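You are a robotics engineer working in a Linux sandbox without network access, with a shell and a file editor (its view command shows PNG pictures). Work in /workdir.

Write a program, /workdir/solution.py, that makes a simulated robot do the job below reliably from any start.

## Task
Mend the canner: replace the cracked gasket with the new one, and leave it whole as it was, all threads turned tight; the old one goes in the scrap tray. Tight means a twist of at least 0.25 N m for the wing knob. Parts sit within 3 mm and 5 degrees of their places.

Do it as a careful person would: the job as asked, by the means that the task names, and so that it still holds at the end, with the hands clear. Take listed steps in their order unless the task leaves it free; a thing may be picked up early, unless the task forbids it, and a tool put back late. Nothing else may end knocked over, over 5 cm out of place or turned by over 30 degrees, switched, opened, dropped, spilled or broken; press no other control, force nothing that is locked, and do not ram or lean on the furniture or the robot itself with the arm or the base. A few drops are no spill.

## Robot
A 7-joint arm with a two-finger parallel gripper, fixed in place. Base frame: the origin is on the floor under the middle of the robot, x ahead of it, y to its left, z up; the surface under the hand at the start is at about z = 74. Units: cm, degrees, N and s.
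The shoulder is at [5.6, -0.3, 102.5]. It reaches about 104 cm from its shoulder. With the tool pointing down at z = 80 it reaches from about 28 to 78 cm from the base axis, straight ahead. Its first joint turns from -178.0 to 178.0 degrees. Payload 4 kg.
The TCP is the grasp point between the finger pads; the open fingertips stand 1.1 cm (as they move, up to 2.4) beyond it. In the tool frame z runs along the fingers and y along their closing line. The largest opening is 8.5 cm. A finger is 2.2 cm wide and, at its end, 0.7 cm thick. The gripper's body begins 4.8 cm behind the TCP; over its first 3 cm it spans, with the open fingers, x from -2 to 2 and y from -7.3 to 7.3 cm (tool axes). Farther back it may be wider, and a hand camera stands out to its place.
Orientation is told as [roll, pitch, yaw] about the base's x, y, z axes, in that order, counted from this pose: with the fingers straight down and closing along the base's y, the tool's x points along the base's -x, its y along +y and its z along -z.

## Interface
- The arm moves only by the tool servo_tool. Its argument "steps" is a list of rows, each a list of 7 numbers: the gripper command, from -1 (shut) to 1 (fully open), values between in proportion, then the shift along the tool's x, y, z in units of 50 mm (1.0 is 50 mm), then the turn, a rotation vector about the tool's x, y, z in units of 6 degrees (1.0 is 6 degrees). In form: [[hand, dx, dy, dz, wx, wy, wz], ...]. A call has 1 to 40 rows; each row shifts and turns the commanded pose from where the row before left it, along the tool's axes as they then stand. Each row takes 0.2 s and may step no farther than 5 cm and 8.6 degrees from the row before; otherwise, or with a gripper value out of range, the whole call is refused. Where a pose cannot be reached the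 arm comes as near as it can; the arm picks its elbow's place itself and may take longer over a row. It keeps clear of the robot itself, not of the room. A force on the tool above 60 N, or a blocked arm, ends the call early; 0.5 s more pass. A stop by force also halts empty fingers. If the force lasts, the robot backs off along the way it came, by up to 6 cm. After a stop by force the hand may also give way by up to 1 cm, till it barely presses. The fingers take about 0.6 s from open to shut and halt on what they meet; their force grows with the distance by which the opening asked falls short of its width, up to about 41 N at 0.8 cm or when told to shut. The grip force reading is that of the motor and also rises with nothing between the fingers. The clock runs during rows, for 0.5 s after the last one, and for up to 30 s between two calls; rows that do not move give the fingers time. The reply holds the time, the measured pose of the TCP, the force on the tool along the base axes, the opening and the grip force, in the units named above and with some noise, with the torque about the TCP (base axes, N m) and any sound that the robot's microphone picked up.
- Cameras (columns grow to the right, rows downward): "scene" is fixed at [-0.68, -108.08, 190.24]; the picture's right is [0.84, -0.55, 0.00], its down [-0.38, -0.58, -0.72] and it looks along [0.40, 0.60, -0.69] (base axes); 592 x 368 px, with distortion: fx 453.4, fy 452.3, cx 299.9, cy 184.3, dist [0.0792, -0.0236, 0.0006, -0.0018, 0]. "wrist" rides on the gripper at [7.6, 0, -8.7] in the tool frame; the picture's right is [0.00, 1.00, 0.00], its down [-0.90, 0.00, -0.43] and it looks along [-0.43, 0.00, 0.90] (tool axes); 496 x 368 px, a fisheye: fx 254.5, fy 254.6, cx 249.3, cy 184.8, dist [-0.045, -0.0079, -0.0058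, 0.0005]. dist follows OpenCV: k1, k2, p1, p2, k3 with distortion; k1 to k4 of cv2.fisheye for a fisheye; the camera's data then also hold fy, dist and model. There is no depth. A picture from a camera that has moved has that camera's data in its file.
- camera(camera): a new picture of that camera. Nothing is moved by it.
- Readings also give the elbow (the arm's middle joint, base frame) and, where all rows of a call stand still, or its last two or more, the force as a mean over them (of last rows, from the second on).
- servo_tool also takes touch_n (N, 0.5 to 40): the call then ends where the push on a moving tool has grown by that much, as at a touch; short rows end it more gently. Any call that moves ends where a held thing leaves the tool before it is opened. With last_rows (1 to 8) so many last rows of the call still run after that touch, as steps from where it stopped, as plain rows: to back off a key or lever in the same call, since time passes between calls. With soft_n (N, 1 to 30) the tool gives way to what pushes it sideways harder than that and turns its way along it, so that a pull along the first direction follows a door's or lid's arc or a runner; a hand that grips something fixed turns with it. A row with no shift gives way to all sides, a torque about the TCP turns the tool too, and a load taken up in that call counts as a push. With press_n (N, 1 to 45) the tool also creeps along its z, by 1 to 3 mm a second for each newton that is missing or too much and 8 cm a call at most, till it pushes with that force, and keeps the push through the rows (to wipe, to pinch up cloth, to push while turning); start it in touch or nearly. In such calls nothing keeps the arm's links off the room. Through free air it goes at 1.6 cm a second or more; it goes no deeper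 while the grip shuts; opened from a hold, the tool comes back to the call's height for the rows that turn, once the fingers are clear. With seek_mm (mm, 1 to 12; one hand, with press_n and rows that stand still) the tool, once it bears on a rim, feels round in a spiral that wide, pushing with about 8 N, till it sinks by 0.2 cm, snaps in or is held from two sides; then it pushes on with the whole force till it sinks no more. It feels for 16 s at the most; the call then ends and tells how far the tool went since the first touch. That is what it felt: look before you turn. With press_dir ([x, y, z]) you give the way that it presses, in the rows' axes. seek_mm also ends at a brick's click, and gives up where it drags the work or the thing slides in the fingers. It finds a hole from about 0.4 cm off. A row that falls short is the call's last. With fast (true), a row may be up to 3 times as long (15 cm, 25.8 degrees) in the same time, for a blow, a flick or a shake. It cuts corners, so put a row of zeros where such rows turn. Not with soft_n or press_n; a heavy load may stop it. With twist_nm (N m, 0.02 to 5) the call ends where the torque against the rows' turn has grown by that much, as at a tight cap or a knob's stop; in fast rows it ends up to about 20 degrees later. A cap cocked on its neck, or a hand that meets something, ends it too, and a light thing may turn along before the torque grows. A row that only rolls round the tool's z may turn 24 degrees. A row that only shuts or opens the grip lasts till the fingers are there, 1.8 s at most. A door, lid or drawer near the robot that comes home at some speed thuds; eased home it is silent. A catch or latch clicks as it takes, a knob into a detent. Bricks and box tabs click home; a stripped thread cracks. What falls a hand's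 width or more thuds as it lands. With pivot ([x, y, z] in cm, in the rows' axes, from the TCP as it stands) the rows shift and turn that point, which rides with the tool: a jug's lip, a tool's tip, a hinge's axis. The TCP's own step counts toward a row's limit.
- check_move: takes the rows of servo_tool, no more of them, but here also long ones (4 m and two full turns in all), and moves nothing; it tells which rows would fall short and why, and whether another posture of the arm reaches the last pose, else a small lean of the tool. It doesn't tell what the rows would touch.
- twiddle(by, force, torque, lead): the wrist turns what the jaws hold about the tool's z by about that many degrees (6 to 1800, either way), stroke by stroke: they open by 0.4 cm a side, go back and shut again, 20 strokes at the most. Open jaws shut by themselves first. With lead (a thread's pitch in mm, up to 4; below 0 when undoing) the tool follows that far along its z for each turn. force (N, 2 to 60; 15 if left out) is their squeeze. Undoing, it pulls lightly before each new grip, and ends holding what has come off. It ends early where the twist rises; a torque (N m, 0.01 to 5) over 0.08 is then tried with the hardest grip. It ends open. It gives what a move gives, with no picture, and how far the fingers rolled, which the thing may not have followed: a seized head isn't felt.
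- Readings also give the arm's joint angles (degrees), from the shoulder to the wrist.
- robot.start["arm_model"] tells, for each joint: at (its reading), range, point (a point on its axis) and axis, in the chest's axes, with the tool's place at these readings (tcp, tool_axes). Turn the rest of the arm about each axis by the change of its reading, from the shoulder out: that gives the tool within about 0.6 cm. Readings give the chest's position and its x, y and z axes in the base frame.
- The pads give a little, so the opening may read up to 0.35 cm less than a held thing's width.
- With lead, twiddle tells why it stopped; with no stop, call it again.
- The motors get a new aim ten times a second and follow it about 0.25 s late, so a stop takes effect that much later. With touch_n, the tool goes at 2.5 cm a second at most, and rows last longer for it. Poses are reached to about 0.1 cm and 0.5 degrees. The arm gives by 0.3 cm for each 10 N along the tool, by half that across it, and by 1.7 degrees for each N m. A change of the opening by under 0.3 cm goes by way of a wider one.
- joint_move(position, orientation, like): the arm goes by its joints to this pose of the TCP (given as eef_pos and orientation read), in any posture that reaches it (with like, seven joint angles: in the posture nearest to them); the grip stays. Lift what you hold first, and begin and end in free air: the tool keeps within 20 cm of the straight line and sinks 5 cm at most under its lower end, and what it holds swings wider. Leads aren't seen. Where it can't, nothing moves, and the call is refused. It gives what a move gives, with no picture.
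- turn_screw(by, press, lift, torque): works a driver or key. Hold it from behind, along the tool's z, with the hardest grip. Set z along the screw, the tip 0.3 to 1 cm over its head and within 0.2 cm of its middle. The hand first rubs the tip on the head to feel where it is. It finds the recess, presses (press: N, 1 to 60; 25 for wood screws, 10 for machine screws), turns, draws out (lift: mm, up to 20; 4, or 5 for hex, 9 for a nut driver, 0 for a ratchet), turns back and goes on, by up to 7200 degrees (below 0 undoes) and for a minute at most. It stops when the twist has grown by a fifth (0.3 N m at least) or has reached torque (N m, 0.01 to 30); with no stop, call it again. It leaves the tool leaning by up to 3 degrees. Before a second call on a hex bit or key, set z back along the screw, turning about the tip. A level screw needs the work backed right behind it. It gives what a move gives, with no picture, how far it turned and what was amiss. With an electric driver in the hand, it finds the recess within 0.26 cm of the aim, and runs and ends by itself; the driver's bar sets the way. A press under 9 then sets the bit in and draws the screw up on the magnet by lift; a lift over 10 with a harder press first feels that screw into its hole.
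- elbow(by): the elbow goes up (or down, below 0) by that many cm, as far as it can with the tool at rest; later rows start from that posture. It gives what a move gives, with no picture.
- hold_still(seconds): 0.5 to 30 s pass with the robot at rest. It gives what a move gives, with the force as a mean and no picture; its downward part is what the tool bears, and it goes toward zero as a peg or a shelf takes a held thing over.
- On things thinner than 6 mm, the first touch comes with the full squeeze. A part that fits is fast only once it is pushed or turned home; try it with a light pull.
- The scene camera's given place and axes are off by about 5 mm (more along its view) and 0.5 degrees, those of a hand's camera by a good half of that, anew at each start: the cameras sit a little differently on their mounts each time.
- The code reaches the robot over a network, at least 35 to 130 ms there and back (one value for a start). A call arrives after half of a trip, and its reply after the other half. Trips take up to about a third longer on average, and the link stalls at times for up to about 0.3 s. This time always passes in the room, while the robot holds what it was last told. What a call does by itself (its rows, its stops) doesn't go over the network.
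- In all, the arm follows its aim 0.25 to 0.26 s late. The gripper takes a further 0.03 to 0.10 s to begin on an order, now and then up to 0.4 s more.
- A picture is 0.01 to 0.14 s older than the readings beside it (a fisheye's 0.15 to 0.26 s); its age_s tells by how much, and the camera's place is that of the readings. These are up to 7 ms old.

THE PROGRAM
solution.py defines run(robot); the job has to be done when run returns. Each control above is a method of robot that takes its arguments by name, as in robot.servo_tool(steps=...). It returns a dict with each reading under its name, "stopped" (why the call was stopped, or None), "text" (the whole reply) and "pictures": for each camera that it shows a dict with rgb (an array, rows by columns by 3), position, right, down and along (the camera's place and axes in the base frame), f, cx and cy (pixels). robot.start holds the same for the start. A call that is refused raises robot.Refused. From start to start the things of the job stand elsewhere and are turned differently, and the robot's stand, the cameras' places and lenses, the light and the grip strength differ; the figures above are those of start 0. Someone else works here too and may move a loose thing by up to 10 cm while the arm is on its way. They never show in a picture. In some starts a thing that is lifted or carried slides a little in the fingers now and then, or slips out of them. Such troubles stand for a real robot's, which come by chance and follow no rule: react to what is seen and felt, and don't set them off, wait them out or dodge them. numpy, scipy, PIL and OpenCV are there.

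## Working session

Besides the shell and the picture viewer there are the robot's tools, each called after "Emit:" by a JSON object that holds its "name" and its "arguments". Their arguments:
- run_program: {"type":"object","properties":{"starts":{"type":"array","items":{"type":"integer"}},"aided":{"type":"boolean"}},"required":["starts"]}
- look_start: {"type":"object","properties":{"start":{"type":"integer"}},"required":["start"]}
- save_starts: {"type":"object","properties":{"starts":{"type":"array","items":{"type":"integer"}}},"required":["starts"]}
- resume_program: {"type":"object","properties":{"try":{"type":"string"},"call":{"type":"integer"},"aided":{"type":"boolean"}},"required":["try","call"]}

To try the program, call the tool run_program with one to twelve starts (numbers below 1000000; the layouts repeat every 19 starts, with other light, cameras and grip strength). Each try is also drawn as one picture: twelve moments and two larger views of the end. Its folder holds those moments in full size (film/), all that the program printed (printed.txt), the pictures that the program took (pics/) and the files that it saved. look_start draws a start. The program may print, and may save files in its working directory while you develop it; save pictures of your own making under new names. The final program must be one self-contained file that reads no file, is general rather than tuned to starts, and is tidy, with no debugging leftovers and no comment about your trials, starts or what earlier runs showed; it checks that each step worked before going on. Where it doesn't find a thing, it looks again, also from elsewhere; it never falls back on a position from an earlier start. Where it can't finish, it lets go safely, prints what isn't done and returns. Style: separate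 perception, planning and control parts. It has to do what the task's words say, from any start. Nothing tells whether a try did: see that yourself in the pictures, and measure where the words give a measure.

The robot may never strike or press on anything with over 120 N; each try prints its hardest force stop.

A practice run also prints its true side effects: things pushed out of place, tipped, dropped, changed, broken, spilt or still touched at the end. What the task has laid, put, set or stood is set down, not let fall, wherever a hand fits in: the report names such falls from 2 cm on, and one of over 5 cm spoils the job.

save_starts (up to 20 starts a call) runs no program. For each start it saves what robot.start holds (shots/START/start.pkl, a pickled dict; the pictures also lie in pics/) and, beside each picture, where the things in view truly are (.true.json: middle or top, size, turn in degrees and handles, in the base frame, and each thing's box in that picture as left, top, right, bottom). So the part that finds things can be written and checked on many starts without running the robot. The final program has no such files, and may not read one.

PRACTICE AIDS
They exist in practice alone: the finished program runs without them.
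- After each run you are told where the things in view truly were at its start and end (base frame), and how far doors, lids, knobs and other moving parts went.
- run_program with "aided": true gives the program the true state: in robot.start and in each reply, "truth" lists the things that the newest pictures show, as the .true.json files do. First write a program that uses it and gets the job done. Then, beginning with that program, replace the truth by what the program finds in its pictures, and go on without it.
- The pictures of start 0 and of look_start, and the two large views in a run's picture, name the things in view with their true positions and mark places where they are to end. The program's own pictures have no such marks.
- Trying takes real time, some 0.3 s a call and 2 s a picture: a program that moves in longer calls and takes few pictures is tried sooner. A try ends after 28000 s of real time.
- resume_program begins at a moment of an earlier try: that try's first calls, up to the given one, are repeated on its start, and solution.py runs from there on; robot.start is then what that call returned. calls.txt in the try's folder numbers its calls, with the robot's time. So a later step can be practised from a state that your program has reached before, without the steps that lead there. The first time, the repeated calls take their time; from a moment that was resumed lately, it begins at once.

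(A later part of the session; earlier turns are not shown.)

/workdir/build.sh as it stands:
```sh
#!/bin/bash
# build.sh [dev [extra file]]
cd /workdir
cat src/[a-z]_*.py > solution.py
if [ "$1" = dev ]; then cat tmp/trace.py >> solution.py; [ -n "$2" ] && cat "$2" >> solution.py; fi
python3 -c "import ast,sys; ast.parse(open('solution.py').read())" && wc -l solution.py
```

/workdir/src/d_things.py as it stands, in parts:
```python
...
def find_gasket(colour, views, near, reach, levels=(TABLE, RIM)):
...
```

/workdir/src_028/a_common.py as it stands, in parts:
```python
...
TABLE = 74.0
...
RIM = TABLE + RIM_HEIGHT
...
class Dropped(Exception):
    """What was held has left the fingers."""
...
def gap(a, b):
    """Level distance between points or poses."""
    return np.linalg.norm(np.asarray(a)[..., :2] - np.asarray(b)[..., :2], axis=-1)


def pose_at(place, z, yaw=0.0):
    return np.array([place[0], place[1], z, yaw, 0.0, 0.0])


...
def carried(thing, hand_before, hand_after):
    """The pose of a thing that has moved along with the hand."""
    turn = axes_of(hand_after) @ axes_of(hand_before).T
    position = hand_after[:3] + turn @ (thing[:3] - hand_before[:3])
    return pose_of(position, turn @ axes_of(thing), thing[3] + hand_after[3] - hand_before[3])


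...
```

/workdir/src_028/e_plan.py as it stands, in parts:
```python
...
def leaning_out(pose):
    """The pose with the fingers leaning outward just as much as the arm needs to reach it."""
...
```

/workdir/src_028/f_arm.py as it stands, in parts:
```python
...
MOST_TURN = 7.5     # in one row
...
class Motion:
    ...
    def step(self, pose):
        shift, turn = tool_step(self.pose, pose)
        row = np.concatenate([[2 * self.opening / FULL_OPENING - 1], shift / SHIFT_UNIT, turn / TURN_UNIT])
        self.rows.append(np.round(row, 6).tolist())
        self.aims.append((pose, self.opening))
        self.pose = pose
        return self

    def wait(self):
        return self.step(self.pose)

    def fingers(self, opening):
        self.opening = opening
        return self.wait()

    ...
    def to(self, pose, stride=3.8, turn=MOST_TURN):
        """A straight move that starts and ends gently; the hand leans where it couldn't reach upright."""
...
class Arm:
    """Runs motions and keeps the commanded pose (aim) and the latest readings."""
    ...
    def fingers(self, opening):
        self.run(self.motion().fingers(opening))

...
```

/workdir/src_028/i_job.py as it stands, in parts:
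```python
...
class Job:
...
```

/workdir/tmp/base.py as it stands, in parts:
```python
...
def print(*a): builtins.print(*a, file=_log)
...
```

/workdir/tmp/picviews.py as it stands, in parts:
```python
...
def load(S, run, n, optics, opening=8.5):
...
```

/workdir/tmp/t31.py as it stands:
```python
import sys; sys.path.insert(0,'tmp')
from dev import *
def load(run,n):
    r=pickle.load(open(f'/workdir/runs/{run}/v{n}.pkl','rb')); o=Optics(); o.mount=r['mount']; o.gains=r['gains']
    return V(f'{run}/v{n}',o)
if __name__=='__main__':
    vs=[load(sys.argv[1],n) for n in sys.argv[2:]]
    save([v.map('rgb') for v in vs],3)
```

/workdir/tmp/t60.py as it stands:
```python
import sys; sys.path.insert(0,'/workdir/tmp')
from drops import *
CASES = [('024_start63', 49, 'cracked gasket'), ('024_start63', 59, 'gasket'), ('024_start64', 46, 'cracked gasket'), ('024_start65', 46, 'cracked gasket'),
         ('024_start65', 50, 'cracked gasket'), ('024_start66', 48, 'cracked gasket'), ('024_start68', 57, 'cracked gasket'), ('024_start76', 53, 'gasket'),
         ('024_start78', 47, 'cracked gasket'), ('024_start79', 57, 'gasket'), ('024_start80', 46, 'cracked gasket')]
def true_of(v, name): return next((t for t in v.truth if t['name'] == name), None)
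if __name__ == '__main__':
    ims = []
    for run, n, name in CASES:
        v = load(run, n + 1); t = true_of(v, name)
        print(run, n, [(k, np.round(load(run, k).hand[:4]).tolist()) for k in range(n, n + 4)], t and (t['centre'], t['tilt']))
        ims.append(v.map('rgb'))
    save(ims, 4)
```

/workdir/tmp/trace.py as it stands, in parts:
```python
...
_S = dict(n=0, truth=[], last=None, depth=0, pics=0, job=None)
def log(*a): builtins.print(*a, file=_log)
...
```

```bash
cd /workdir && cat tmp/drops.py; cat > tmp/x_slip2.py <<'E'


# lets go of gaskets beside the pot (aided runs only)
_follow = Arm.follow
def _slipping(self, poses, opening=None, stride=3.8, turn=MOST_TURN):
    job = _S['job']; name = job.bench.load; step = job.steps[0][0] if job.steps else ''
    if not _S['aided'] or job.home is None or gap(job.home, (69.4, -1.5)) < 0.6:
        return _follow(self, poses, opening, stride, turn)
    rng = _S.setdefault('rng', np.random.default_rng(int(abs(job.home[0] * 1000)) + 5))
    count = _S.setdefault('drops', {})
    if name in ('old gasket', 'new gasket') and stride == 2.8 and count.get(step, 0) < MOST.get(step, 0) and gap(poses[-1], self.aim) > 8:
        count[step] = count.get(step, 0) + 1
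        motion = self.motion()
        for pose in poses:
            if not np.allclose(leaning_out(pose), motion.pose, atol=0.02): motion.to(pose, stride, turn).wait()
        want = rng.uniform(6, 19)
        n = 1 + int(np.argmin([abs(gap(carried(job.bench.load_pose, self.pose, aim), job.things['pot']) - want) for aim, _ in motion.aims]))
        part = self.motion()
        for aim, _ in motion.aims[:n]: part.step(aim)
        self.run(part.wait()); log('DROPPED', name, job.bench.load_pose, want)
        self.run(self.motion().fingers(4.5).wait().wait().wait())
        raise Dropped()
    return _follow(self, poses, opening, stride, turn)
Arm.follow = _slipping
MOST = {'put the old gasket in the scrap tray': 1, 'lay the new gasket on the pot': 1}
_init = Job.__init__
def _new_init(self, robot):
    _init(self, robot); _S['aided'] = 'truth' in robot.start
    if _S['aided']: self.steps = self.steps[:5]
Job.__init__ = _new_init
E
./build.sh dev tmp/x_slip2.py
cat > tmp/t70.py <<'E'
# wide gasket searches in all sweeps of the aided drop runs, against the truth
from t60 import *
import re
for f in sorted(glob.glob('/workdir/runs/02[47]_*/log.txt')):
    run = f.split('/')[-2]; ns = sorted(int(os.path.basename(p)[1:-4]) for p in glob.glob(f'/workdir/runs/{run}/v*.pkl'))
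    high = [n for n in ns if pickle.load(open(f'/workdir/runs/{run}/v{n}.pkl', 'rb'))['state']['eef_pos'][2] > 118]
    groups = [high[i:i + 4] for i in range(0, len(high), 4)]
    for g in groups[:1] + groups[4:6]:
        vs = [load(run, n) for n in g]
        for colour, name in (('red', 'gasket'), ('band', 'cracked gasket')):
            if colour == 'band' and g == groups[0]: continue
            t = next((x for x in (true_of(v, name) for v in vs) if x), None); t0 = time.time()
            p = find_gasket(colour, vs, pose_at((55, 0), TABLE), 75, (TABLE,) if colour == 'band' else (TABLE, RIM))
            print(run, g[0], colour, 'true', t and (t['centre'], t.get('tilt')), 'found', p, 'err', None if p is None or t is None else round(float(gap(p, t['centre'])), 1), f'{time.time() - t0:.0f}s', flush=True)
E
cd tmp && (nohup python3 t70.py > t70.out 2>&1 &) ; sleep 20; cat t70.out
```

```text
import sys, re; sys.path.insert(0,'/workdir/tmp')
from t31 import *
def arr(s): return np.array([float(x) for x in s.replace(',', ' ').split()])
def cases(runs='021'):
    out = []
    for f in sorted(glob.glob(f'/workdir/runs/{runs}_*/log.txt')):
        run = f.split('/')[-2]; pot = None; cur = None
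        for l in open(f):
            l = l.strip()
            if l.startswith('< locate_canner'): pot = arr(l[l.index('[') + 1:-1])
            if l.startswith('> stud'): cur = None
            if l.startswith('DROPPED'):
                cur = dict(run=run, pot=pot, index=int(l.split()[1]), stud=arr(l[l.index('[') + 1:-1]), A=[], B=[], true=None); out.append(cur)
            if l.startswith('FALLEN'): cur['true'] = arr(l[l.index('[') + 1:l.index(']')])
            m = re.match(r'#\d+ v(\d+)', l)
            if m and cur is not None: cur['B' if cur['true'] is not None else 'A'].append(int(m.group(1)))
    for c in out:
        v = load(c['run'], c['A'][0])
        ts = [t for n in c['A'] + c['B'] for t in pickle.load(open(f"/workdir/runs/{c['run']}/v{n}.pkl", 'rb'))['truth'] if t['name'] == 'wing knob' and gap(t['centre'], c['true']) < 0.3]
        c['t'] = ts[-1]
    return out
def crop(v, p, r=5, size=160):
    s = v.focal[0] / np.linalg.norm(p - v.place); z = size / (2 * r * s); c = v.project(np.array(p, float)) - r * s
    return cv2.warpAffine(v.map('rgb'), z * np.column_stack([np.eye(2), -c]), (size, size), flags=cv2.INTER_CUBIC), c, z
if __name__ == '__main__':
    cs = [c for c in cases() if not (c['true'][3] == 0 and c['true'][2] > 91)]
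    ims = []
    for c in cs:
        print(c['run'], c['t']['centre'], c['t']['yaw'], c['t']['tilt'], c['t']['foot_top_z'], c['A'], c['B'])
        for n in (c['A'][1:2] + c['B'] + c['A'])[:4]:
            ims.append(crop(load(c['run'], n), c['true'][:3], 4.5, 170)[0] * 1.3)
    save(ims, 12)
2306 solution.py
024_start62 1 red true ([36.5, 12.2, 74.6], 0) found [36.38 12.4  74.    0.    0.    0.  ] err 0.2 0s
024_start63 1 red true ([40.6, 12.7, 74.6], 0) found [41.09 13.24 74.    0.    0.    0.  ] err 0.7 0s
024_start63 62 red true ([42.4, 29.5, 84.2], 63) found [ 42.47  30.2   83.89 350.    61.63 -12.18] err 0.7 12s
```

Emit:
{"name": "run_program", "arguments": {"starts": [112,81,82,83,84,85,86,87,88,89,90,91], "aided": true}}

```text
start 112: the program ran to its end; ended at 826 s after 344 calls; force stops 0; side effects: none; picture: runs/029_start112/film.png
truly, at the start (base frame, cm): canner pot middle [70.9, -1.2, 82.3], turned -80.0 degrees; gasket middle [40.6, 10.1, 74.6], turned 97.0 degrees; canner lid middle [70.9, -1.2, 92.9], turned -80.0 degrees; wing knob middle [82.6, 0.8, 91.0], turned -80.0 degrees; wing knob middle [60.8, 8.8, 91.0], turned -80.0 degrees; wing knob middle [64.8, -14.1, 91.0], turned -80.0 degrees; cracked gasket middle [69.4, -1.5, 88.1], turned -80.0 degrees; canner scrap top [52.8, -49.2, 74.4], turned -73.0 degrees
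truly, at the end (base frame, cm): canner pot middle [57.6, -10.7, 82.3], turned -80.0 degrees; gasket middle [56.2, -10.9, 88.1], turned 68.0 degrees; canner lid middle [63.5, 26.3, 78.2], turned -80.0 degrees; wing knob middle [70.1, 7.0, 75.4], turned 23.0 degrees; wing knob middle [37.9, -26.9, 75.4], turned -68.0 degrees; wing knob middle [34.0, -16.9, 75.4], turned -67.0 degrees; cracked gasket middle [52.9, -49.3, 75.0], turned -132.0 degrees; canner scrap top [52.8, -49.3, 74.4], turned -73.0 degrees
The gasket is replaced, the knobs are tight and the canner is back in its place.

start 81: the program ran to its end; ended at 1001 s after 392 calls; force stops 0; side effects: none; picture: runs/029_start81/film.png
truly, at the start (base frame, cm): canner pot middle [64.1, 2.0, 82.3], turned -87.0 degrees; gasket middle [36.5, 12.2, 74.6], turned -88.0 degrees; canner lid middle [64.2, 2.0, 92.9], turned -87.0 degrees; wing knob middle [76.0, 2.5, 91.0], turned -87.0 degrees; wing knob middle [55.4, 13.2, 91.0], turned -87.0 degrees; wing knob middle [56.5, -10.0, 91.0], turned -87.0 degrees; cracked gasket middle [62.6, 1.9, 88.1], turned -87.0 degrees; canner scrap top [42.7, -54.1, 74.4], turned -113.0 degrees
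truly, at the end (base frame, cm): canner pot middle [57.5, -6.8, 82.3], turned -87.0 degrees; gasket middle [56.0, -6.8, 88.1], turned -24.0 degrees; canner lid middle [61.5, 25.1, 78.2], turned -87.0 degrees; wing knob middle [52.0, -31.0, 75.4], turned -112.0 degrees; wing knob middle [34.0, -17.0, 75.4], turned -113.0 degrees; wing knob middle [42.0, -29.1, 75.4], turned -112.0 degrees; cracked gasket middle [42.7, -54.1, 75.0], turned -49.0 degrees; canner scrap top [42.7, -54.1, 74.4], turned -113.0 degrees
The gasket is replaced, the knobs are tight and the canner is back in its place.

start 82: the program ran to its end; ended at 1283 s after 466 calls; force stops 0; side effects: none; picture: runs/029_start82/film.png
truly, at the start (base frame, cm): canner pot middle [72.5, 12.9, 82.3], turned -102.0 degrees; gasket middle [40.6, 12.7, 74.6], turned -180.0 degrees; canner lid middle [72.5, 12.9, 92.9], turned -102.0 degrees; wing knob middle [84.1, 10.4, 91.0], turned -102.0 degrees; wing knob middle [67.0, 26.0, 91.0], turned -102.0 degrees; wing knob middle [62.0, 3.3, 91.0], turned -102.0 degrees; cracked gasket middle [71.0, 13.2, 88.1], turned -102.0 degrees; canner scrap top [41.6, -34.6, 74.4], turned -88.0 degrees
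truly, at the end (base frame, cm): canner pot middle [45.5, 38.5, 82.3], turned -102.0 degrees; gasket middle [41.6, 28.2, 83.7], turned 179.0 degrees; canner lid middle [68.6, 7.8, 78.2], turned -102.0 degrees; wing knob middle [63.9, 29.0, 75.4], turned 113.0 degrees; wing knob middle [27.9, 55.1, 75.4], turned -67.0 degrees; wing knob middle [37.8, -7.1, 75.4], turned 1.0 degrees; cracked gasket middle [42.0, -34.7, 75.0], turned 132.0 degrees; canner scrap top [41.6, -34.6, 74.4], turned -88.0 degrees
Stopped: the new gasket can't be found. Not done: lay the new gasket on the pot.

start 83: the program ran to its end; ended at 1011 s after 382 calls; force stops 0; side effects: canner old gasket was dropped, not set down; picture: runs/029_start83/film.png
truly, at the start (base frame, cm): canner pot middle [75.7, -0.7, 82.3], turned -78.0 degrees; gasket middle [39.8, 18.6, 74.6], turned 141.0 degrees; canner lid middle [75.8, -0.7, 92.9], turned -78.0 degrees; wing knob middle [87.3, 1.8, 91.0], turned -78.0 degrees; wing knob middle [65.2, 8.9, 91.0], turned -78.0 degrees; wing knob middle [70.2, -13.8, 91.0], turned -78.0 degrees; cracked gasket middle [74.3, -1.1, 88.1], turned -78.0 degrees; canner scrap top [49.2, -48.2, 74.4], turned -85.0 degrees
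truly, at the end (base frame, cm): canner pot middle [55.4, -12.6, 82.3], turned -78.0 degrees; gasket middle [39.8, 18.6, 74.6], turned 141.0 degrees; canner lid middle [67.4, 15.3, 78.2], turned -78.0 degrees; wing knob middle [34.0, -25.1, 75.4], turned -88.0 degrees; wing knob middle [52.1, 33.0, 75.4], turned 5.0 degrees; wing knob middle [32.0, -17.1, 75.4], turned -112.0 degrees; cracked gasket middle [53.1, -21.5, 84.5], turned -74.0 degrees; canner scrap top [49.2, -48.2, 74.4], turned -85.0 degrees
Stopped: the old gasket can't be found. Not done: put the old gasket in the scrap tray; lay the new gasket on the pot.

start 84: the program ran to its end; ended at 1021 s after 376 calls; force stops 0; side effects: canner old gasket was dropped, not set down; picture: runs/029_start84/film.png
truly, at the start (base frame, cm): canner pot middle [70.5, -3.0, 82.3], turned -110.0 degrees; gasket middle [37.5, 12.1, 74.6], turned 176.0 degrees; canner lid middle [70.6, -3.0, 92.9], turned -110.0 degrees; wing knob middle [81.7, -7.1, 91.0], turned -110.0 degrees; wing knob middle [66.9, 10.8, 91.0], turned -110.0 degrees; wing knob middle [58.8, -11.0, 91.0], turned -110.0 degrees; cracked gasket middle [69.1, -2.4, 88.1], turned -110.0 degrees; canner scrap top [38.5, -51.5, 74.4], turned -91.0 degrees
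truly, at the end (base frame, cm): canner pot middle [57.5, -7.4, 82.3], turned -111.0 degrees; gasket middle [37.5, 12.1, 74.6], turned 176.0 degrees; canner lid middle [58.2, 34.7, 78.2], turned -111.0 degrees; wing knob middle [70.1, 13.2, 75.4], turned 23.0 degrees; wing knob middle [62.0, 17.0, 75.4], turned -157.0 degrees; wing knob middle [37.9, -24.9, 75.4], turned -113.0 degrees; cracked gasket middle [51.1, -14.8, 84.2], turned -106.0 degrees; canner scrap top [38.5, -51.5, 74.4], turned -91.0 degrees
Stopped: the old gasket can't be found. Not done: put the old gasket in the scrap tray; lay the new gasket on the pot.

start 85: the program ran to its end; ended at 992 s after 388 calls; force stops 0; side effects: none; picture: runs/029_start85/film.png
truly, at the start (base frame, cm): canner pot middle [74.4, 1.9, 82.3], turned -91.0 degrees; gasket middle [42.4, 13.5, 74.6], turned -117.0 degrees; canner lid middle [74.4, 1.9, 92.9], turned -91.0 degrees; wing knob middle [86.3, 1.7, 91.0], turned -91.0 degrees; wing knob middle [66.4, 13.6, 91.0], turned -91.0 degrees; wing knob middle [66.0, -9.6, 91.0], turned -91.0 degrees; cracked gasket middle [72.9, 1.9, 88.1], turned -91.0 degrees; canner scrap top [49.0, -46.4, 74.4], turned -97.0 degrees
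truly, at the end (base frame, cm): canner pot middle [57.4, -8.4, 82.3], turned -71.0 degrees; gasket middle [56.0, -8.9, 88.1], turned 156.0 degrees; canner lid middle [51.5, 43.6, 78.2], turned -71.0 degrees; wing knob middle [68.0, 9.1, 75.4], turned 23.0 degrees; wing knob middle [62.0, 16.9, 75.4], turned -22.0 degrees; wing knob middle [38.0, -22.9, 75.4], turned -111.0 degrees; cracked gasket middle [49.2, -46.5, 75.0], turned -68.0 degrees; canner scrap top [49.0, -46.4, 74.4], turned -97.0 degrees
The gasket is replaced, the knobs are tight and the canner is back in its place.

start 86: the program ran to its end; ended at 932 s after 349 calls; force stops 0; side effects: canner old gasket was dropped, not set down; picture: runs/029_start86/film.png
truly, at the start (base frame, cm): canner pot middle [70.2, -1.8, 82.3], turned -60.0 degrees; gasket middle [41.2, 33.1, 74.6], turned -163.0 degrees; canner lid middle [70.2, -1.7, 92.9], turned -60.0 degrees; wing knob middle [80.5, 4.2, 91.0], turned -60.0 degrees; wing knob middle [57.3, 4.2, 91.0], turned -60.0 degrees; wing knob middle [68.9, -15.9, 91.0], turned -60.0 degrees; cracked gasket middle [68.9, -2.5, 88.1], turned -60.0 degrees; canner scrap top [40.6, -41.0, 74.4], turned -97.0 degrees
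truly, at the end (base frame, cm): canner pot middle [55.5, -10.5, 82.3], turned -80.0 degrees; gasket middle [41.2, 33.1, 74.6], turned -163.0 degrees; canner lid middle [67.5, 17.4, 78.2], turned -80.0 degrees; wing knob middle [44.0, 13.2, 75.4], turned 96.0 degrees; wing knob middle [34.1, 13.0, 75.4], turned 1.0 degrees; wing knob middle [32.1, -19.1, 75.4], turned -36.0 degrees; cracked gasket middle [49.3, -19.7, 84.0], turned -61.0 degrees; canner scrap top [40.6, -41.0, 74.4], turned -97.0 degrees
Stopped: the old gasket can't be found. Not done: put the old gasket in the scrap tray; lay the new gasket on the pot.

start 87: the program ran to its end; ended at 681 s after 264 calls; force stops 0; side effects: none; picture: runs/029_start87/film.png
truly, at the start (base frame, cm): canner pot middle [71.1, -1.3, 82.3], turned -92.0 degrees; gasket middle [39.2, 25.1, 74.6], turned 52.0 degrees; canner lid middle [71.1, -1.3, 92.9], turned -92.0 degrees; wing knob middle [83.0, -1.7, 91.0], turned -92.0 degrees; wing knob middle [63.3, 10.6, 91.0], turned -92.0 degrees; wing knob middle [62.5, -12.6, 91.0], turned -92.0 degrees; canner scrap top [47.3, -43.0, 74.4], turned -111.0 degrees
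truly, at the end (base frame, cm): canner pot middle [55.6, -11.0, 82.3], turned -92.0 degrees; gasket middle [39.2, 25.1, 74.6], turned 52.0 degrees; canner lid middle [55.6, -11.1, 92.9], turned -92.0 degrees; wing knob middle [31.9, -21.1, 75.4], turned -113.0 degrees; wing knob middle [36.1, 7.1, 75.4], turned 68.0 degrees; wing knob middle [47.3, 43.0, 75.4], turned 1.0 degrees; cracked gasket middle [54.1, -11.0, 88.1], turned -92.0 degrees; canner scrap top [47.3, -43.0, 74.4], turned -111.0 degrees
Stopped: the third knob can't be set down. Not done: take the knobs off; set the lid aside; put the old gasket in the scrap tray; lay the new gasket on the pot.

start 88: the program ran to its end; ended at 959 s after 359 calls; force stops 0; side effects: canner old gasket was dropped, not set down; picture: runs/029_start88/film.png
truly, at the start (base frame, cm): canner pot middle [69.3, 3.5, 82.3], turned -85.0 degrees; gasket middle [38.2, 7.3, 74.6], turned -72.0 degrees; canner lid middle [69.3, 3.6, 92.9], turned -85.0 degrees; wing knob middle [81.1, 4.7, 91.0], turned -85.0 degrees; wing knob middle [60.0, 14.3, 91.0], turned -85.0 degrees; wing knob middle [62.2, -8.8, 91.0], turned -85.0 degrees; cracked gasket middle [67.8, 3.4, 88.1], turned -85.0 degrees; canner scrap top [41.0, -46.2, 74.4], turned -108.0 degrees
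truly, at the end (base frame, cm): canner pot middle [55.5, -12.7, 82.3], turned -85.0 degrees; gasket middle [38.2, 7.3, 74.6], turned -72.0 degrees; canner lid middle [66.4, 18.3, 78.2], turned -84.0 degrees; wing knob middle [70.0, -1.0, 75.4], turned 53.0 degrees; wing knob middle [46.1, 25.1, 75.4], turned 49.0 degrees; wing knob middle [32.1, -21.1, 75.4], turned -41.0 degrees; cracked gasket middle [52.7, -21.3, 84.7], turned -66.0 degrees; canner scrap top [41.0, -46.2, 74.4], turned -108.0 degrees
Stopped: the old gasket can't be found. Not done: put the old gasket in the scrap tray; lay the new gasket on the pot.

start 89: the program ran to its end; ended at 1092 s after 403 calls; force stops 0; side effects: none; picture: runs/029_start89/film.png
truly, at the start (base frame, cm): canner pot middle [68.5, -20.8, 82.3], turned -95.0 degrees; gasket middle [38.2, -11.2, 74.6], turned -73.0 degrees; canner lid middle [68.6, -20.7, 92.9], turned -95.0 degrees; wing knob middle [80.4, -21.8, 91.0], turned -95.0 degrees; wing knob middle [61.4, -8.5, 91.0], turned -95.0 degrees; wing knob middle [59.4, -31.6, 91.0], turned -95.0 degrees; cracked gasket middle [67.1, -20.6, 88.1], turned -95.0 degrees; canner scrap top [44.5, -61.7, 74.4], turned -104.0 degrees
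truly, at the end (base frame, cm): canner pot middle [55.5, 10.7, 82.3], turned -95.0 degrees; gasket middle [49.0, 3.6, 84.5], turned -39.0 degrees; canner lid middle [64.6, -21.2, 78.2], turned -95.0 degrees; wing knob middle [70.1, -3.2, 75.4], turned -67.0 degrees; wing knob middle [40.0, 33.0, 75.4], turned -113.0 degrees; wing knob middle [32.0, 21.0, 75.4], turned 23.0 degrees; cracked gasket middle [44.8, -61.9, 75.0], turned 152.0 degrees; canner scrap top [44.5, -61.7, 74.4], turned -104.0 degrees
Stopped: the new gasket can't be found. Not done: lay the new gasket on the pot.

start 90: the program ran to its end; ended at 1062 s after 390 calls; force stops 0; side effects: none; picture: runs/029_start90/film.png
truly, at the start (base frame, cm): canner pot middle [73.0, -1.6, 82.3], turned -74.0 degrees; gasket middle [41.1, 8.4, 74.6], turned -91.0 degrees; canner lid middle [73.1, -1.6, 92.9], turned -74.0 degrees; wing knob middle [84.5, 1.6, 91.0], turned -74.0 degrees; wing knob middle [62.0, 7.4, 91.0], turned -74.0 degrees; wing knob middle [68.3, -15.0, 91.0], turned -74.0 degrees; cracked gasket middle [71.6, -2.0, 88.1], turned -74.0 degrees; canner scrap top [44.9, -41.3, 74.4], turned -86.0 degrees
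truly, at the end (base frame, cm): canner pot middle [59.2, -10.0, 82.3], turned -54.0 degrees; gasket middle [51.2, -4.1, 84.2], turned -125.0 degrees; canner lid middle [64.2, 24.8, 78.2], turned -54.0 degrees; wing knob middle [34.0, -13.2, 75.4], turned -113.0 degrees; wing knob middle [38.0, -21.2, 75.4], turned -112.0 degrees; wing knob middle [38.0, 27.1, 75.4], turned -22.0 degrees; cracked gasket middle [45.1, -41.3, 75.0], turned -10.0 degrees; canner scrap top [44.9, -41.3, 74.4], turned -86.0 degrees
Stopped: the new gasket can't be found. Not done: lay the new gasket on the pot.

start 91: the program ran to its end; ended at 1155 s after 424 calls; force stops 0; side effects: none; picture: runs/029_start91/film.png
truly, at the start (base frame, cm): canner pot middle [73.5, -13.5, 82.3], turned -113.0 degrees; gasket middle [40.5, -1.3, 74.6], turned 103.0 degrees; canner lid middle [73.5, -13.5, 92.9], turned -113.0 degrees; wing knob middle [84.4, -18.2, 91.0], turned -113.0 degrees; wing knob middle [70.5, 0.4, 91.0], turned -113.0 degrees; wing knob middle [61.3, -20.9, 91.0], turned -113.0 degrees; cracked gasket middle [72.1, -12.9, 88.1], turned -113.0 degrees; canner scrap top [40.3, -50.3, 74.4], turned -82.0 degrees
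truly, at the end (base frame, cm): canner pot middle [55.4, 22.3, 82.3], turned -113.0 degrees; gasket middle [40.5, -1.3, 74.6], turned 103.0 degrees; canner lid middle [68.4, -4.4, 78.2], turned -113.0 degrees; wing knob middle [33.9, 31.1, 75.4], turned -67.0 degrees; wing knob middle [30.0, 21.1, 75.4], turned -112.0 degrees; wing knob middle [48.2, -19.0, 75.4], turned 158.0 degrees; cracked gasket middle [42.5, 1.8, 75.8], turned 95.0 degrees; canner scrap top [40.3, -50.3, 74.4], turned -82.0 degrees
Stopped: the old gasket can't be laid in the tray. Not done: put the old gasket in the scrap tray; lay the new gasket on the pot.
```

```bash
cd /workdir; cat tmp/t70.out | cut -c1-170; python3 tmp/ev.py 029 12
```

```text
024_start62 1 red true ([36.5, 12.2, 74.6], 0) found [36.38 12.4  74.    0.    0.    0.  ] err 0.2 0s
024_start63 1 red true ([40.6, 12.7, 74.6], 0) found [41.09 13.24 74.    0.    0.    0.  ] err 0.7 0s
024_start63 62 red true ([42.4, 29.5, 84.2], 63) found [ 42.47  30.2   83.89 350.    61.63 -12.18] err 0.7 12s
024_start63 62 band true ([41.7, -34.8, 75.0], 0) found None err None 11s
024_start63 70 red true ([42.4, 29.5, 84.2], 63) found [ 42.51  30.19  83.9  350.    61.48 -12.12] err 0.7 13s
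024_start63 70 band true ([41.7, -34.8, 75.0], 0) found None err None 12s
024_start64 1 red true ([39.8, 18.6, 74.6], 0) found [40.   18.51 74.    0.    0.    0.  ] err 0.2 0s
024_start64 56 red true ([39.8, 18.6, 74.6], 0) found [39.66 18.54 74.    0.    0.    0.  ] err 0.2 0s
024_start64 56 band true ([53.7, -25.3, 78.9], 23) found [ 53.64 -25.34  78.76  90.    -3.77  25.25] err 0.1 12s
024_start64 64 red true ([39.8, 18.6, 74.6], 0) found [39.64 18.53 74.    0.    0.    0.  ] err 0.2 0s
024_start64 64 band true ([53.7, -25.3, 78.9], 23) found [ 53.46 -25.36  78.46 110.    -5.39  22.97] err 0.3 14s
024_start65 1 red true ([37.5, 12.1, 74.6], 0) found [37.41 12.67 74.    0.    0.    0.  ] err 0.6 0s
024_start66 1 red true ([42.4, 13.5, 74.6], 0) found [42.52 13.68 74.    0.    0.    0.  ] err 0.2 0s
024_start66 58 red true ([42.4, 13.5, 74.6], 0) found [42.48 13.49 74.    0.    0.    0.  ] err 0.1 0s
024_start66 58 band true ([54.0, -18.9, 84.0], 60) found [ 54.22 -18.52  83.41 350.    57.85 -12.18] err 0.4 14s
024_start66 66 red true ([42.4, 13.5, 74.6], 0) found [42.41 13.52 74.    0.    0.    0.  ] err 0.0 0s
024_start66 66 band true ([54.0, -18.9, 84.0], 60) found [ 54.12 -18.41  83.5  350.    58.82 -11.67] err 0.5 14s
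024_start67 1 red true ([41.2, 33.1, 74.6], 0) found [41.04 33.49 74.    0.    0.    0.  ] err 0.4 0s
024_start68 1 red true ([39.2, 25.1, 74.6], 0) found [39.59 25.55 74.    0.    0.    0.  ] err 0.6 0s
024_start76 1 red true ([41.5, 3.2, 74.6], 0) found [42.08  3.54 74.    0.    0.    0.  ] err 0.7 0s
024_start76 65 red true ([40.5, 16.2, 82.6], 47) found [ 40.6   16.74  82.59 350.    50.14  -4.01] err 0.5 16s
024_start76 65 band true ([42.5, -48.6, 75.0], 0) found None err None 18s
024_start76 73 red true ([40.5, 16.2, 82.6], 47) found [40.52 16.74 82.5  10.   49.35 -1.3 ] err 0.5 17s
024_start76 73 band true ([42.5, -48.6, 75.0], 0) found None err None 18s
024_start77 1 red true ([41.1, 3.5, 74.6], 0) found [41.4   3.79 74.    0.    0.    0.  ] err 0.4 0s
024_start77 70 red true ([54.0, -16.9, 88.1], 0) found None err None 14s
024_start77 70 band true ([41.7, -54.0, 75.0], 0) found None err None 15s
024_start77 79 red true ([54.0, -16.9, 88.1], 0) found None err None 14s
024_start77 79 band true ([41.7, -54.0, 75.0], 0) found None err None 14s
024_start78 1 red true ([40.8, 4.2, 74.6], 0) found [40.81  4.36 74.    0.    0.    0.  ] err 0.2 0s
024_start79 1 red true ([38.9, 17.0, 74.6], 0) found [39.15 17.08 74.    0.    0.    0.  ] err 0.3 0s
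024_start79 68 red true ([49.9, 4.7, 83.5], 55) found [ 50.18   4.34  83.22 240.   -27.38 -47.75] err 0.5 17s
024_start79 68 band true ([39.3, -52.4, 75.0], 0) found None err None 15s
024_start79 76 red true ([49.9, 4.7, 83.5], 55) found [ 50.22   4.39  83.36 240.   -27.3  -48.  ] err 0.4 19s
024_start79 76 band true ([39.3, -52.4, 75.0], 0) found [ 33.86 -19.03  84.6  340.    61.1  -26.45] err 33.8 20s
024_start80 1 red true ([39.9, 34.8, 74.6], 0) found [39.96 34.93 74.    0.    0.    0.  ] err 0.1 0s
024_start80 56 red true ([39.9, 34.8, 74.6], 0) found [39.72 34.97 74.    0.    0.    0.  ] err 0.2 0s
024_start80 56 band true ([49.7, -13.8, 78.3], 20) found [ 49.36 -13.66  77.72  70.     7.33  19.97] err 0.4 19s
024_start80 64 red true ([39.9, 34.8, 74.6], 0) found [39.68 35.   74.    0.    0.    0.  ] err 0.3 0s
024_start80 64 band true ([49.7, -13.8, 78.3], 20) found [ 49.31 -13.64  77.89  40.     6.68  20.09] err 0.4 19s
027_start62 1 red true ([36.5, 12.2, 74.6], 0) found [36.41 12.35 74.    0.    0.    0.  ] err 0.2 0s
027_start63 1 red true ([40.6, 12.7, 74.6], 0) found [41.02 13.23 74.    0.    0.    0.  ] err 0.7 0s
027_start63 80 red true ([43.9, 39.1, 88.1], 0) found [44.13 39.1  87.5   0.    0.    0.  ] err 0.2 18s
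027_start63 80 band true ([41.6, -34.7, 75.0], 0) found None err None 17s
027_start63 89 red true ([43.9, 39.1, 88.1], 0) found [43.98 39.14 87.5   0.    0.    0.  ] err 0.1 0s
027_start63 89 band true ([41.6, -34.7, 75.0], 0) found [102.6   19.36  76.45 100.    -0.17  14.97] err 81.5 17s
027_start64 1 red true ([39.8, 18.6, 74.6], 0) found [40.   18.53 74.    0.    0.    0.  ] err 0.2 0s
027_start65 1 red true ([37.5, 12.1, 74.6], 0) found [37.4  12.62 74.    0.    0.    0.  ] err 0.5 0s
027_start66 1 red true ([42.4, 13.5, 74.6], 0) found [42.54 13.66 74.    0.    0.    0.  ] err 0.2 0s
027_start67 1 red true ([41.2, 33.1, 74.6], 0) found [41.05 33.46 74.    0.    0.    0.  ] err 0.4 0s
027_start68 1 red true ([39.2, 25.1, 74.6], 0) found [39.56 25.56 74.    0.    0.    0.  ] err 0.6 0s
027_start68 60 red true ([39.2, 25.1, 74.6], 0) found [39.29 25.43 74.    0.    0.    0.  ] err 0.3 0s
027_start68 60 band true ([52.3, -34.5, 76.4], 173) found [ 52.35 -34.32  75.74 320.     7.36  -3.25] err 0.2 17s
027_start68 65 red true ([39.2, 25.1, 74.6], 0) found [39.25 25.43 74.    0.    0.    0.  ] err 0.3 0s
027_start68 65 band true ([52.3, -34.5, 76.4], 173) found [ 52.32 -34.22  76.25  10.    10.53  -1.46] err 0.3 17s
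027_start76 1 red true ([41.5, 3.2, 74.6], 0) found [42.07  3.54 74.    0.    0.    0.  ] err 0.7 0s
027_start76 57 red true ([41.5, 3.2, 74.6], 0) found [41.48  3.37 74.    0.    0.    0.  ] err 0.2 0s
027_start76 57 band true ([40.2, 30.9, 88.1], 0) found None err None 16s
027_start76 66 red true ([41.5, 3.2, 74.6], 0) found [41.49  3.41 74.    0.    0.    0.  ] err 0.2 0s
027_start76 66 band true ([40.2, 30.9, 88.1], 0) found None err None 17s
027_start77 1 red true ([41.1, 3.5, 74.6], 0) found [41.4   3.79 74.    0.    0.    0.  ] err 0.4 0s
027_start77 42 red true ([41.1, 3.5, 74.6], 0) found [41.19  3.58 74.    0.    0.    0.  ] err 0.1 0s
027_start77 42 band true ([48.1, 28.9, 88.1], 0) found None err None 18s
027_start78 1 red true ([40.8, 4.2, 74.6], 0) found [40.82  4.36 74.    0.    0.    0.  ] err 0.2 0s
027_start78 72 red true ([50.0, 29.2, 88.1], 0) found [49.87 29.3  87.5   0.    0.    0.  ] err 0.2 0s
027_start78 72 band true ([39.8, -43.1, 75.0], 0) found None err None 22s
027_start78 78 red true ([50.0, 29.2, 88.1], 0) found [49.87 29.33 87.5   0.    0.    0.  ] err 0.2 1s
027_start78 78 band true ([39.8, -43.1, 75.0], 0) found [102.4   -1.78  77.74  40.    10.53  12.53] err 75.0 20s
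027_start79 1 red true ([38.9, 17.0, 74.6], 0) found [39.14 17.08 74.    0.    0.    0.  ] err 0.3 0s
027_start80 1 red true ([39.9, 34.8, 74.6], 0) found [39.93 34.96 74.    0.    0.    0.  ] err 0.2 0s
== 029_start112
    lay the new ga 344 END left [] t 826.5 calls 344 pics 61
== 029_start81
    put the old ga 296 ! bring: Dropped
    put the old ga 296 ! put: Dropped
    put the old ga 299 TILT old(53.7,-16.7,70.8,-63,T60)
    lay the new ga 343 ! bring: Dropped
    lay the new ga 343 ! put: Dropped
    lay the new ga 346 TILT gask(48.4,0.2,70.4,-116,T59)
    lay the new ga 368 < look_at_load 0.57
    lay the new ga 372 < set_down 0.63
    lay the new ga 392 END left [] t 1001.0 calls 392 pics 74
== 029_start82
    take the knobs 231 #231 se36 t=589.9 p=[37.6,-3.2STOP<stopped in row 24: the held thing left the tool; the commanded pose is now > NEW {'heard', 'stopped in row 24'}
    take the knobs 231 TILT knob(40.1,19.9,73.2,-172,T121)
    take the knobs 231 ! bring: Dropped
    take the knobs 231 ! put: Dropped
    take the knobs 231 ! put_away: Dropped
    take the knobs 254 TILT knob(65.3,14.7,74.0,-76,T18)
    set the lid as 315 #315 se30 t=868.0 p=[48.72,32.STOP<stopped in row 10: the held thing left the tool; the commanded pose is now > NEW {'stopped in row 10'}
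    set the lid as 315 ! bring: Dropped
    set the lid as 315 ! put: Dropped
    set the lid as 315 ! put_away: Dropped
    put the old ga 359 ! bring: Dropped
    put the old ga 359 ! put: Dropped
== 029_start83
    put the old ga 295 ! bring: Dropped
    put the old ga 295 ! put: Dropped
    put the old ga 298 TILT old(53.1,-21.5,72.4,-74,T67)
    put the old ga 381 ! locate: Trouble the old gasket can't be found
    put the old ga 381 ! scrap_old_gasket: Trouble the old gasket can't be found
    put the old ga 382 END left ['put the old gasket in the scrap tray', 'lay the new gasket on the pot'] t 1011.2 calls 382 pics 84
== 029_start84
    put the old ga 295 ! bring: Dropped
    put the old ga 295 ! put: Dropped
    put the old ga 298 TILT old(51.1,-14.8,72.6,-106,T64)
    put the old ga 375 ! locate: Trouble the old gasket can't be found
    put the old ga 375 ! scrap_old_gasket: Trouble the old gasket can't be found
    put the old ga 376 END left ['put the old gasket in the scrap tray', 'lay the new gasket on the pot'] t 1020.5 calls 376 pics 81
== 029_start85
    put the old ga 292 ! bring: Dropped
    put the old ga 292 ! put: Dropped
    put the old ga 295 TILT old(56.0,-17.7,72.0,-61,T66)
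    lay the new ga 359 ! bring: Dropped
    lay the new ga 359 ! put: Dropped
    lay the new ga 362 TILT gask(46.2,13.3,74.0,-177,T180)
    lay the new ga 377 TILT gask(56.2,-8.9,90.5,157,T179)
    lay the new ga 377 < look_at_load 0.45
    lay the new ga 382 TILT gask(56.0,-8.9,87.5,156,T180)
    lay the new ga 388 END left [] t 991.5 calls 388 pics 76
== 029_start86
    put the old ga 276 ! bring: Dropped
    put the old ga 276 ! put: Dropped
    put the old ga 279 TILT old(49.3,-19.7,69.9,-61,T61)
    put the old ga 348 ! locate: Trouble the old gasket can't be found
    put the old ga 348 ! scrap_old_gasket: Trouble the old gasket can't be found
    put the old ga 349 END left ['put the old gasket in the scrap tray', 'lay the new gasket on the pot'] t 931.7 calls 349 pics 75
== 029_start87
    take the knobs 242 TILT knob(31.9,-29.0,75.4,0,T8)
    take the knobs 242 < look_at_load inf
    take the knobs 243 TILT knob(31.8,-29.0,73.8,0,T7)
    take the knobs 244 TILT knob(31.9,-29.1,73.8,0,T7)
    take the knobs 244 < set_down 1.86
    take the knobs 245 < put False
    take the knobs 247 TILT knob(32.2,-58.9,75.5,0,T6)
    take the knobs 247 < look_at_load 0.94
    take the knobs 249 < set_down 1.62
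    take the knobs 250 < put False
    take the knobs 253 TILT knob(54.9,35.0,75.6,1,T4)
    take the knobs 254 TILT knob(54.9,35.1,73.9,1,T3)
== 029_start88
    put the old ga 272 ! bring: Dropped
    put the old ga 272 ! put: Dropped
    put the old ga 275 TILT old(52.7,-21.3,71.8,-66,T68)
    put the old ga 358 ! locate: Trouble the old gasket can't be found
    put the old ga 358 ! scrap_old_gasket: Trouble the old gasket can't be found
    put the old ga 359 END left ['put the old gasket in the scrap tray', 'lay the new gasket on the pot'] t 958.8 calls 359 pics 81
== 029_start89
    put the old ga 286 ! bring: Dropped
    put the old ga 286 ! put: Dropped
    put the old ga 289 TILT old(56.0,-6.8,73.5,-146,T36)
    put the old ga 308 TILT old(44.6,-61.6,75.5,152,T4)
    lay the new ga 333 ! bring: Dropped
    lay the new ga 333 ! put: Dropped
    lay the new ga 336 TILT gask(49.0,3.6,72.2,-39,T66)
    lay the new ga 402 ! locate: Trouble the new gasket can't be found
    lay the new ga 402 ! fit_new_gasket: Trouble the new gasket can't be found
    lay the new ga 403 END left ['lay the new gasket on the pot'] t 1092.2 calls 403 pics 85
== 029_start90
    put the old ga 275 ! bring: Dropped
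    put the old ga 275 ! put: Dropped
    put the old ga 278 TILT old(45.9,-31.5,74.1,-9,T173)
    put the old ga 298 TILT old(44.9,-41.1,77.6,-10,T179)
    put the old ga 302 TILT old(45.1,-41.3,74.4,-10,T180)
    lay the new ga 321 ! bring: Dropped
    lay the new ga 321 ! put: Dropped
    lay the new ga 324 TILT gask(51.2,-4.1,70.9,-125,T63) old(45.1,-41.3,74.4,-10,T180)
    lay the new ga 389 ! locate: Trouble the new gasket can't be found
    lay the new ga 389 ! fit_new_gasket: Trouble the new gasket can't be found
    lay the new ga 390 END left ['lay the new gasket on the pot'] t 1061.7 calls 390 pics 85
== 029_start91
    put the old ga 287 ! bring: Dropped
    put the old ga 287 ! put: Dropped
    put the old ga 290 TILT old(42.5,1.8,75.2,95,T180)
    put the old ga 423 ! scrap_old_gasket: Trouble the old gasket can't be laid in the tray
    put the old ga 424 END left ['put the old gasket in the scrap tray', 'lay the new gasket on the pot'] t 1154.8 calls 424 pics 82
```

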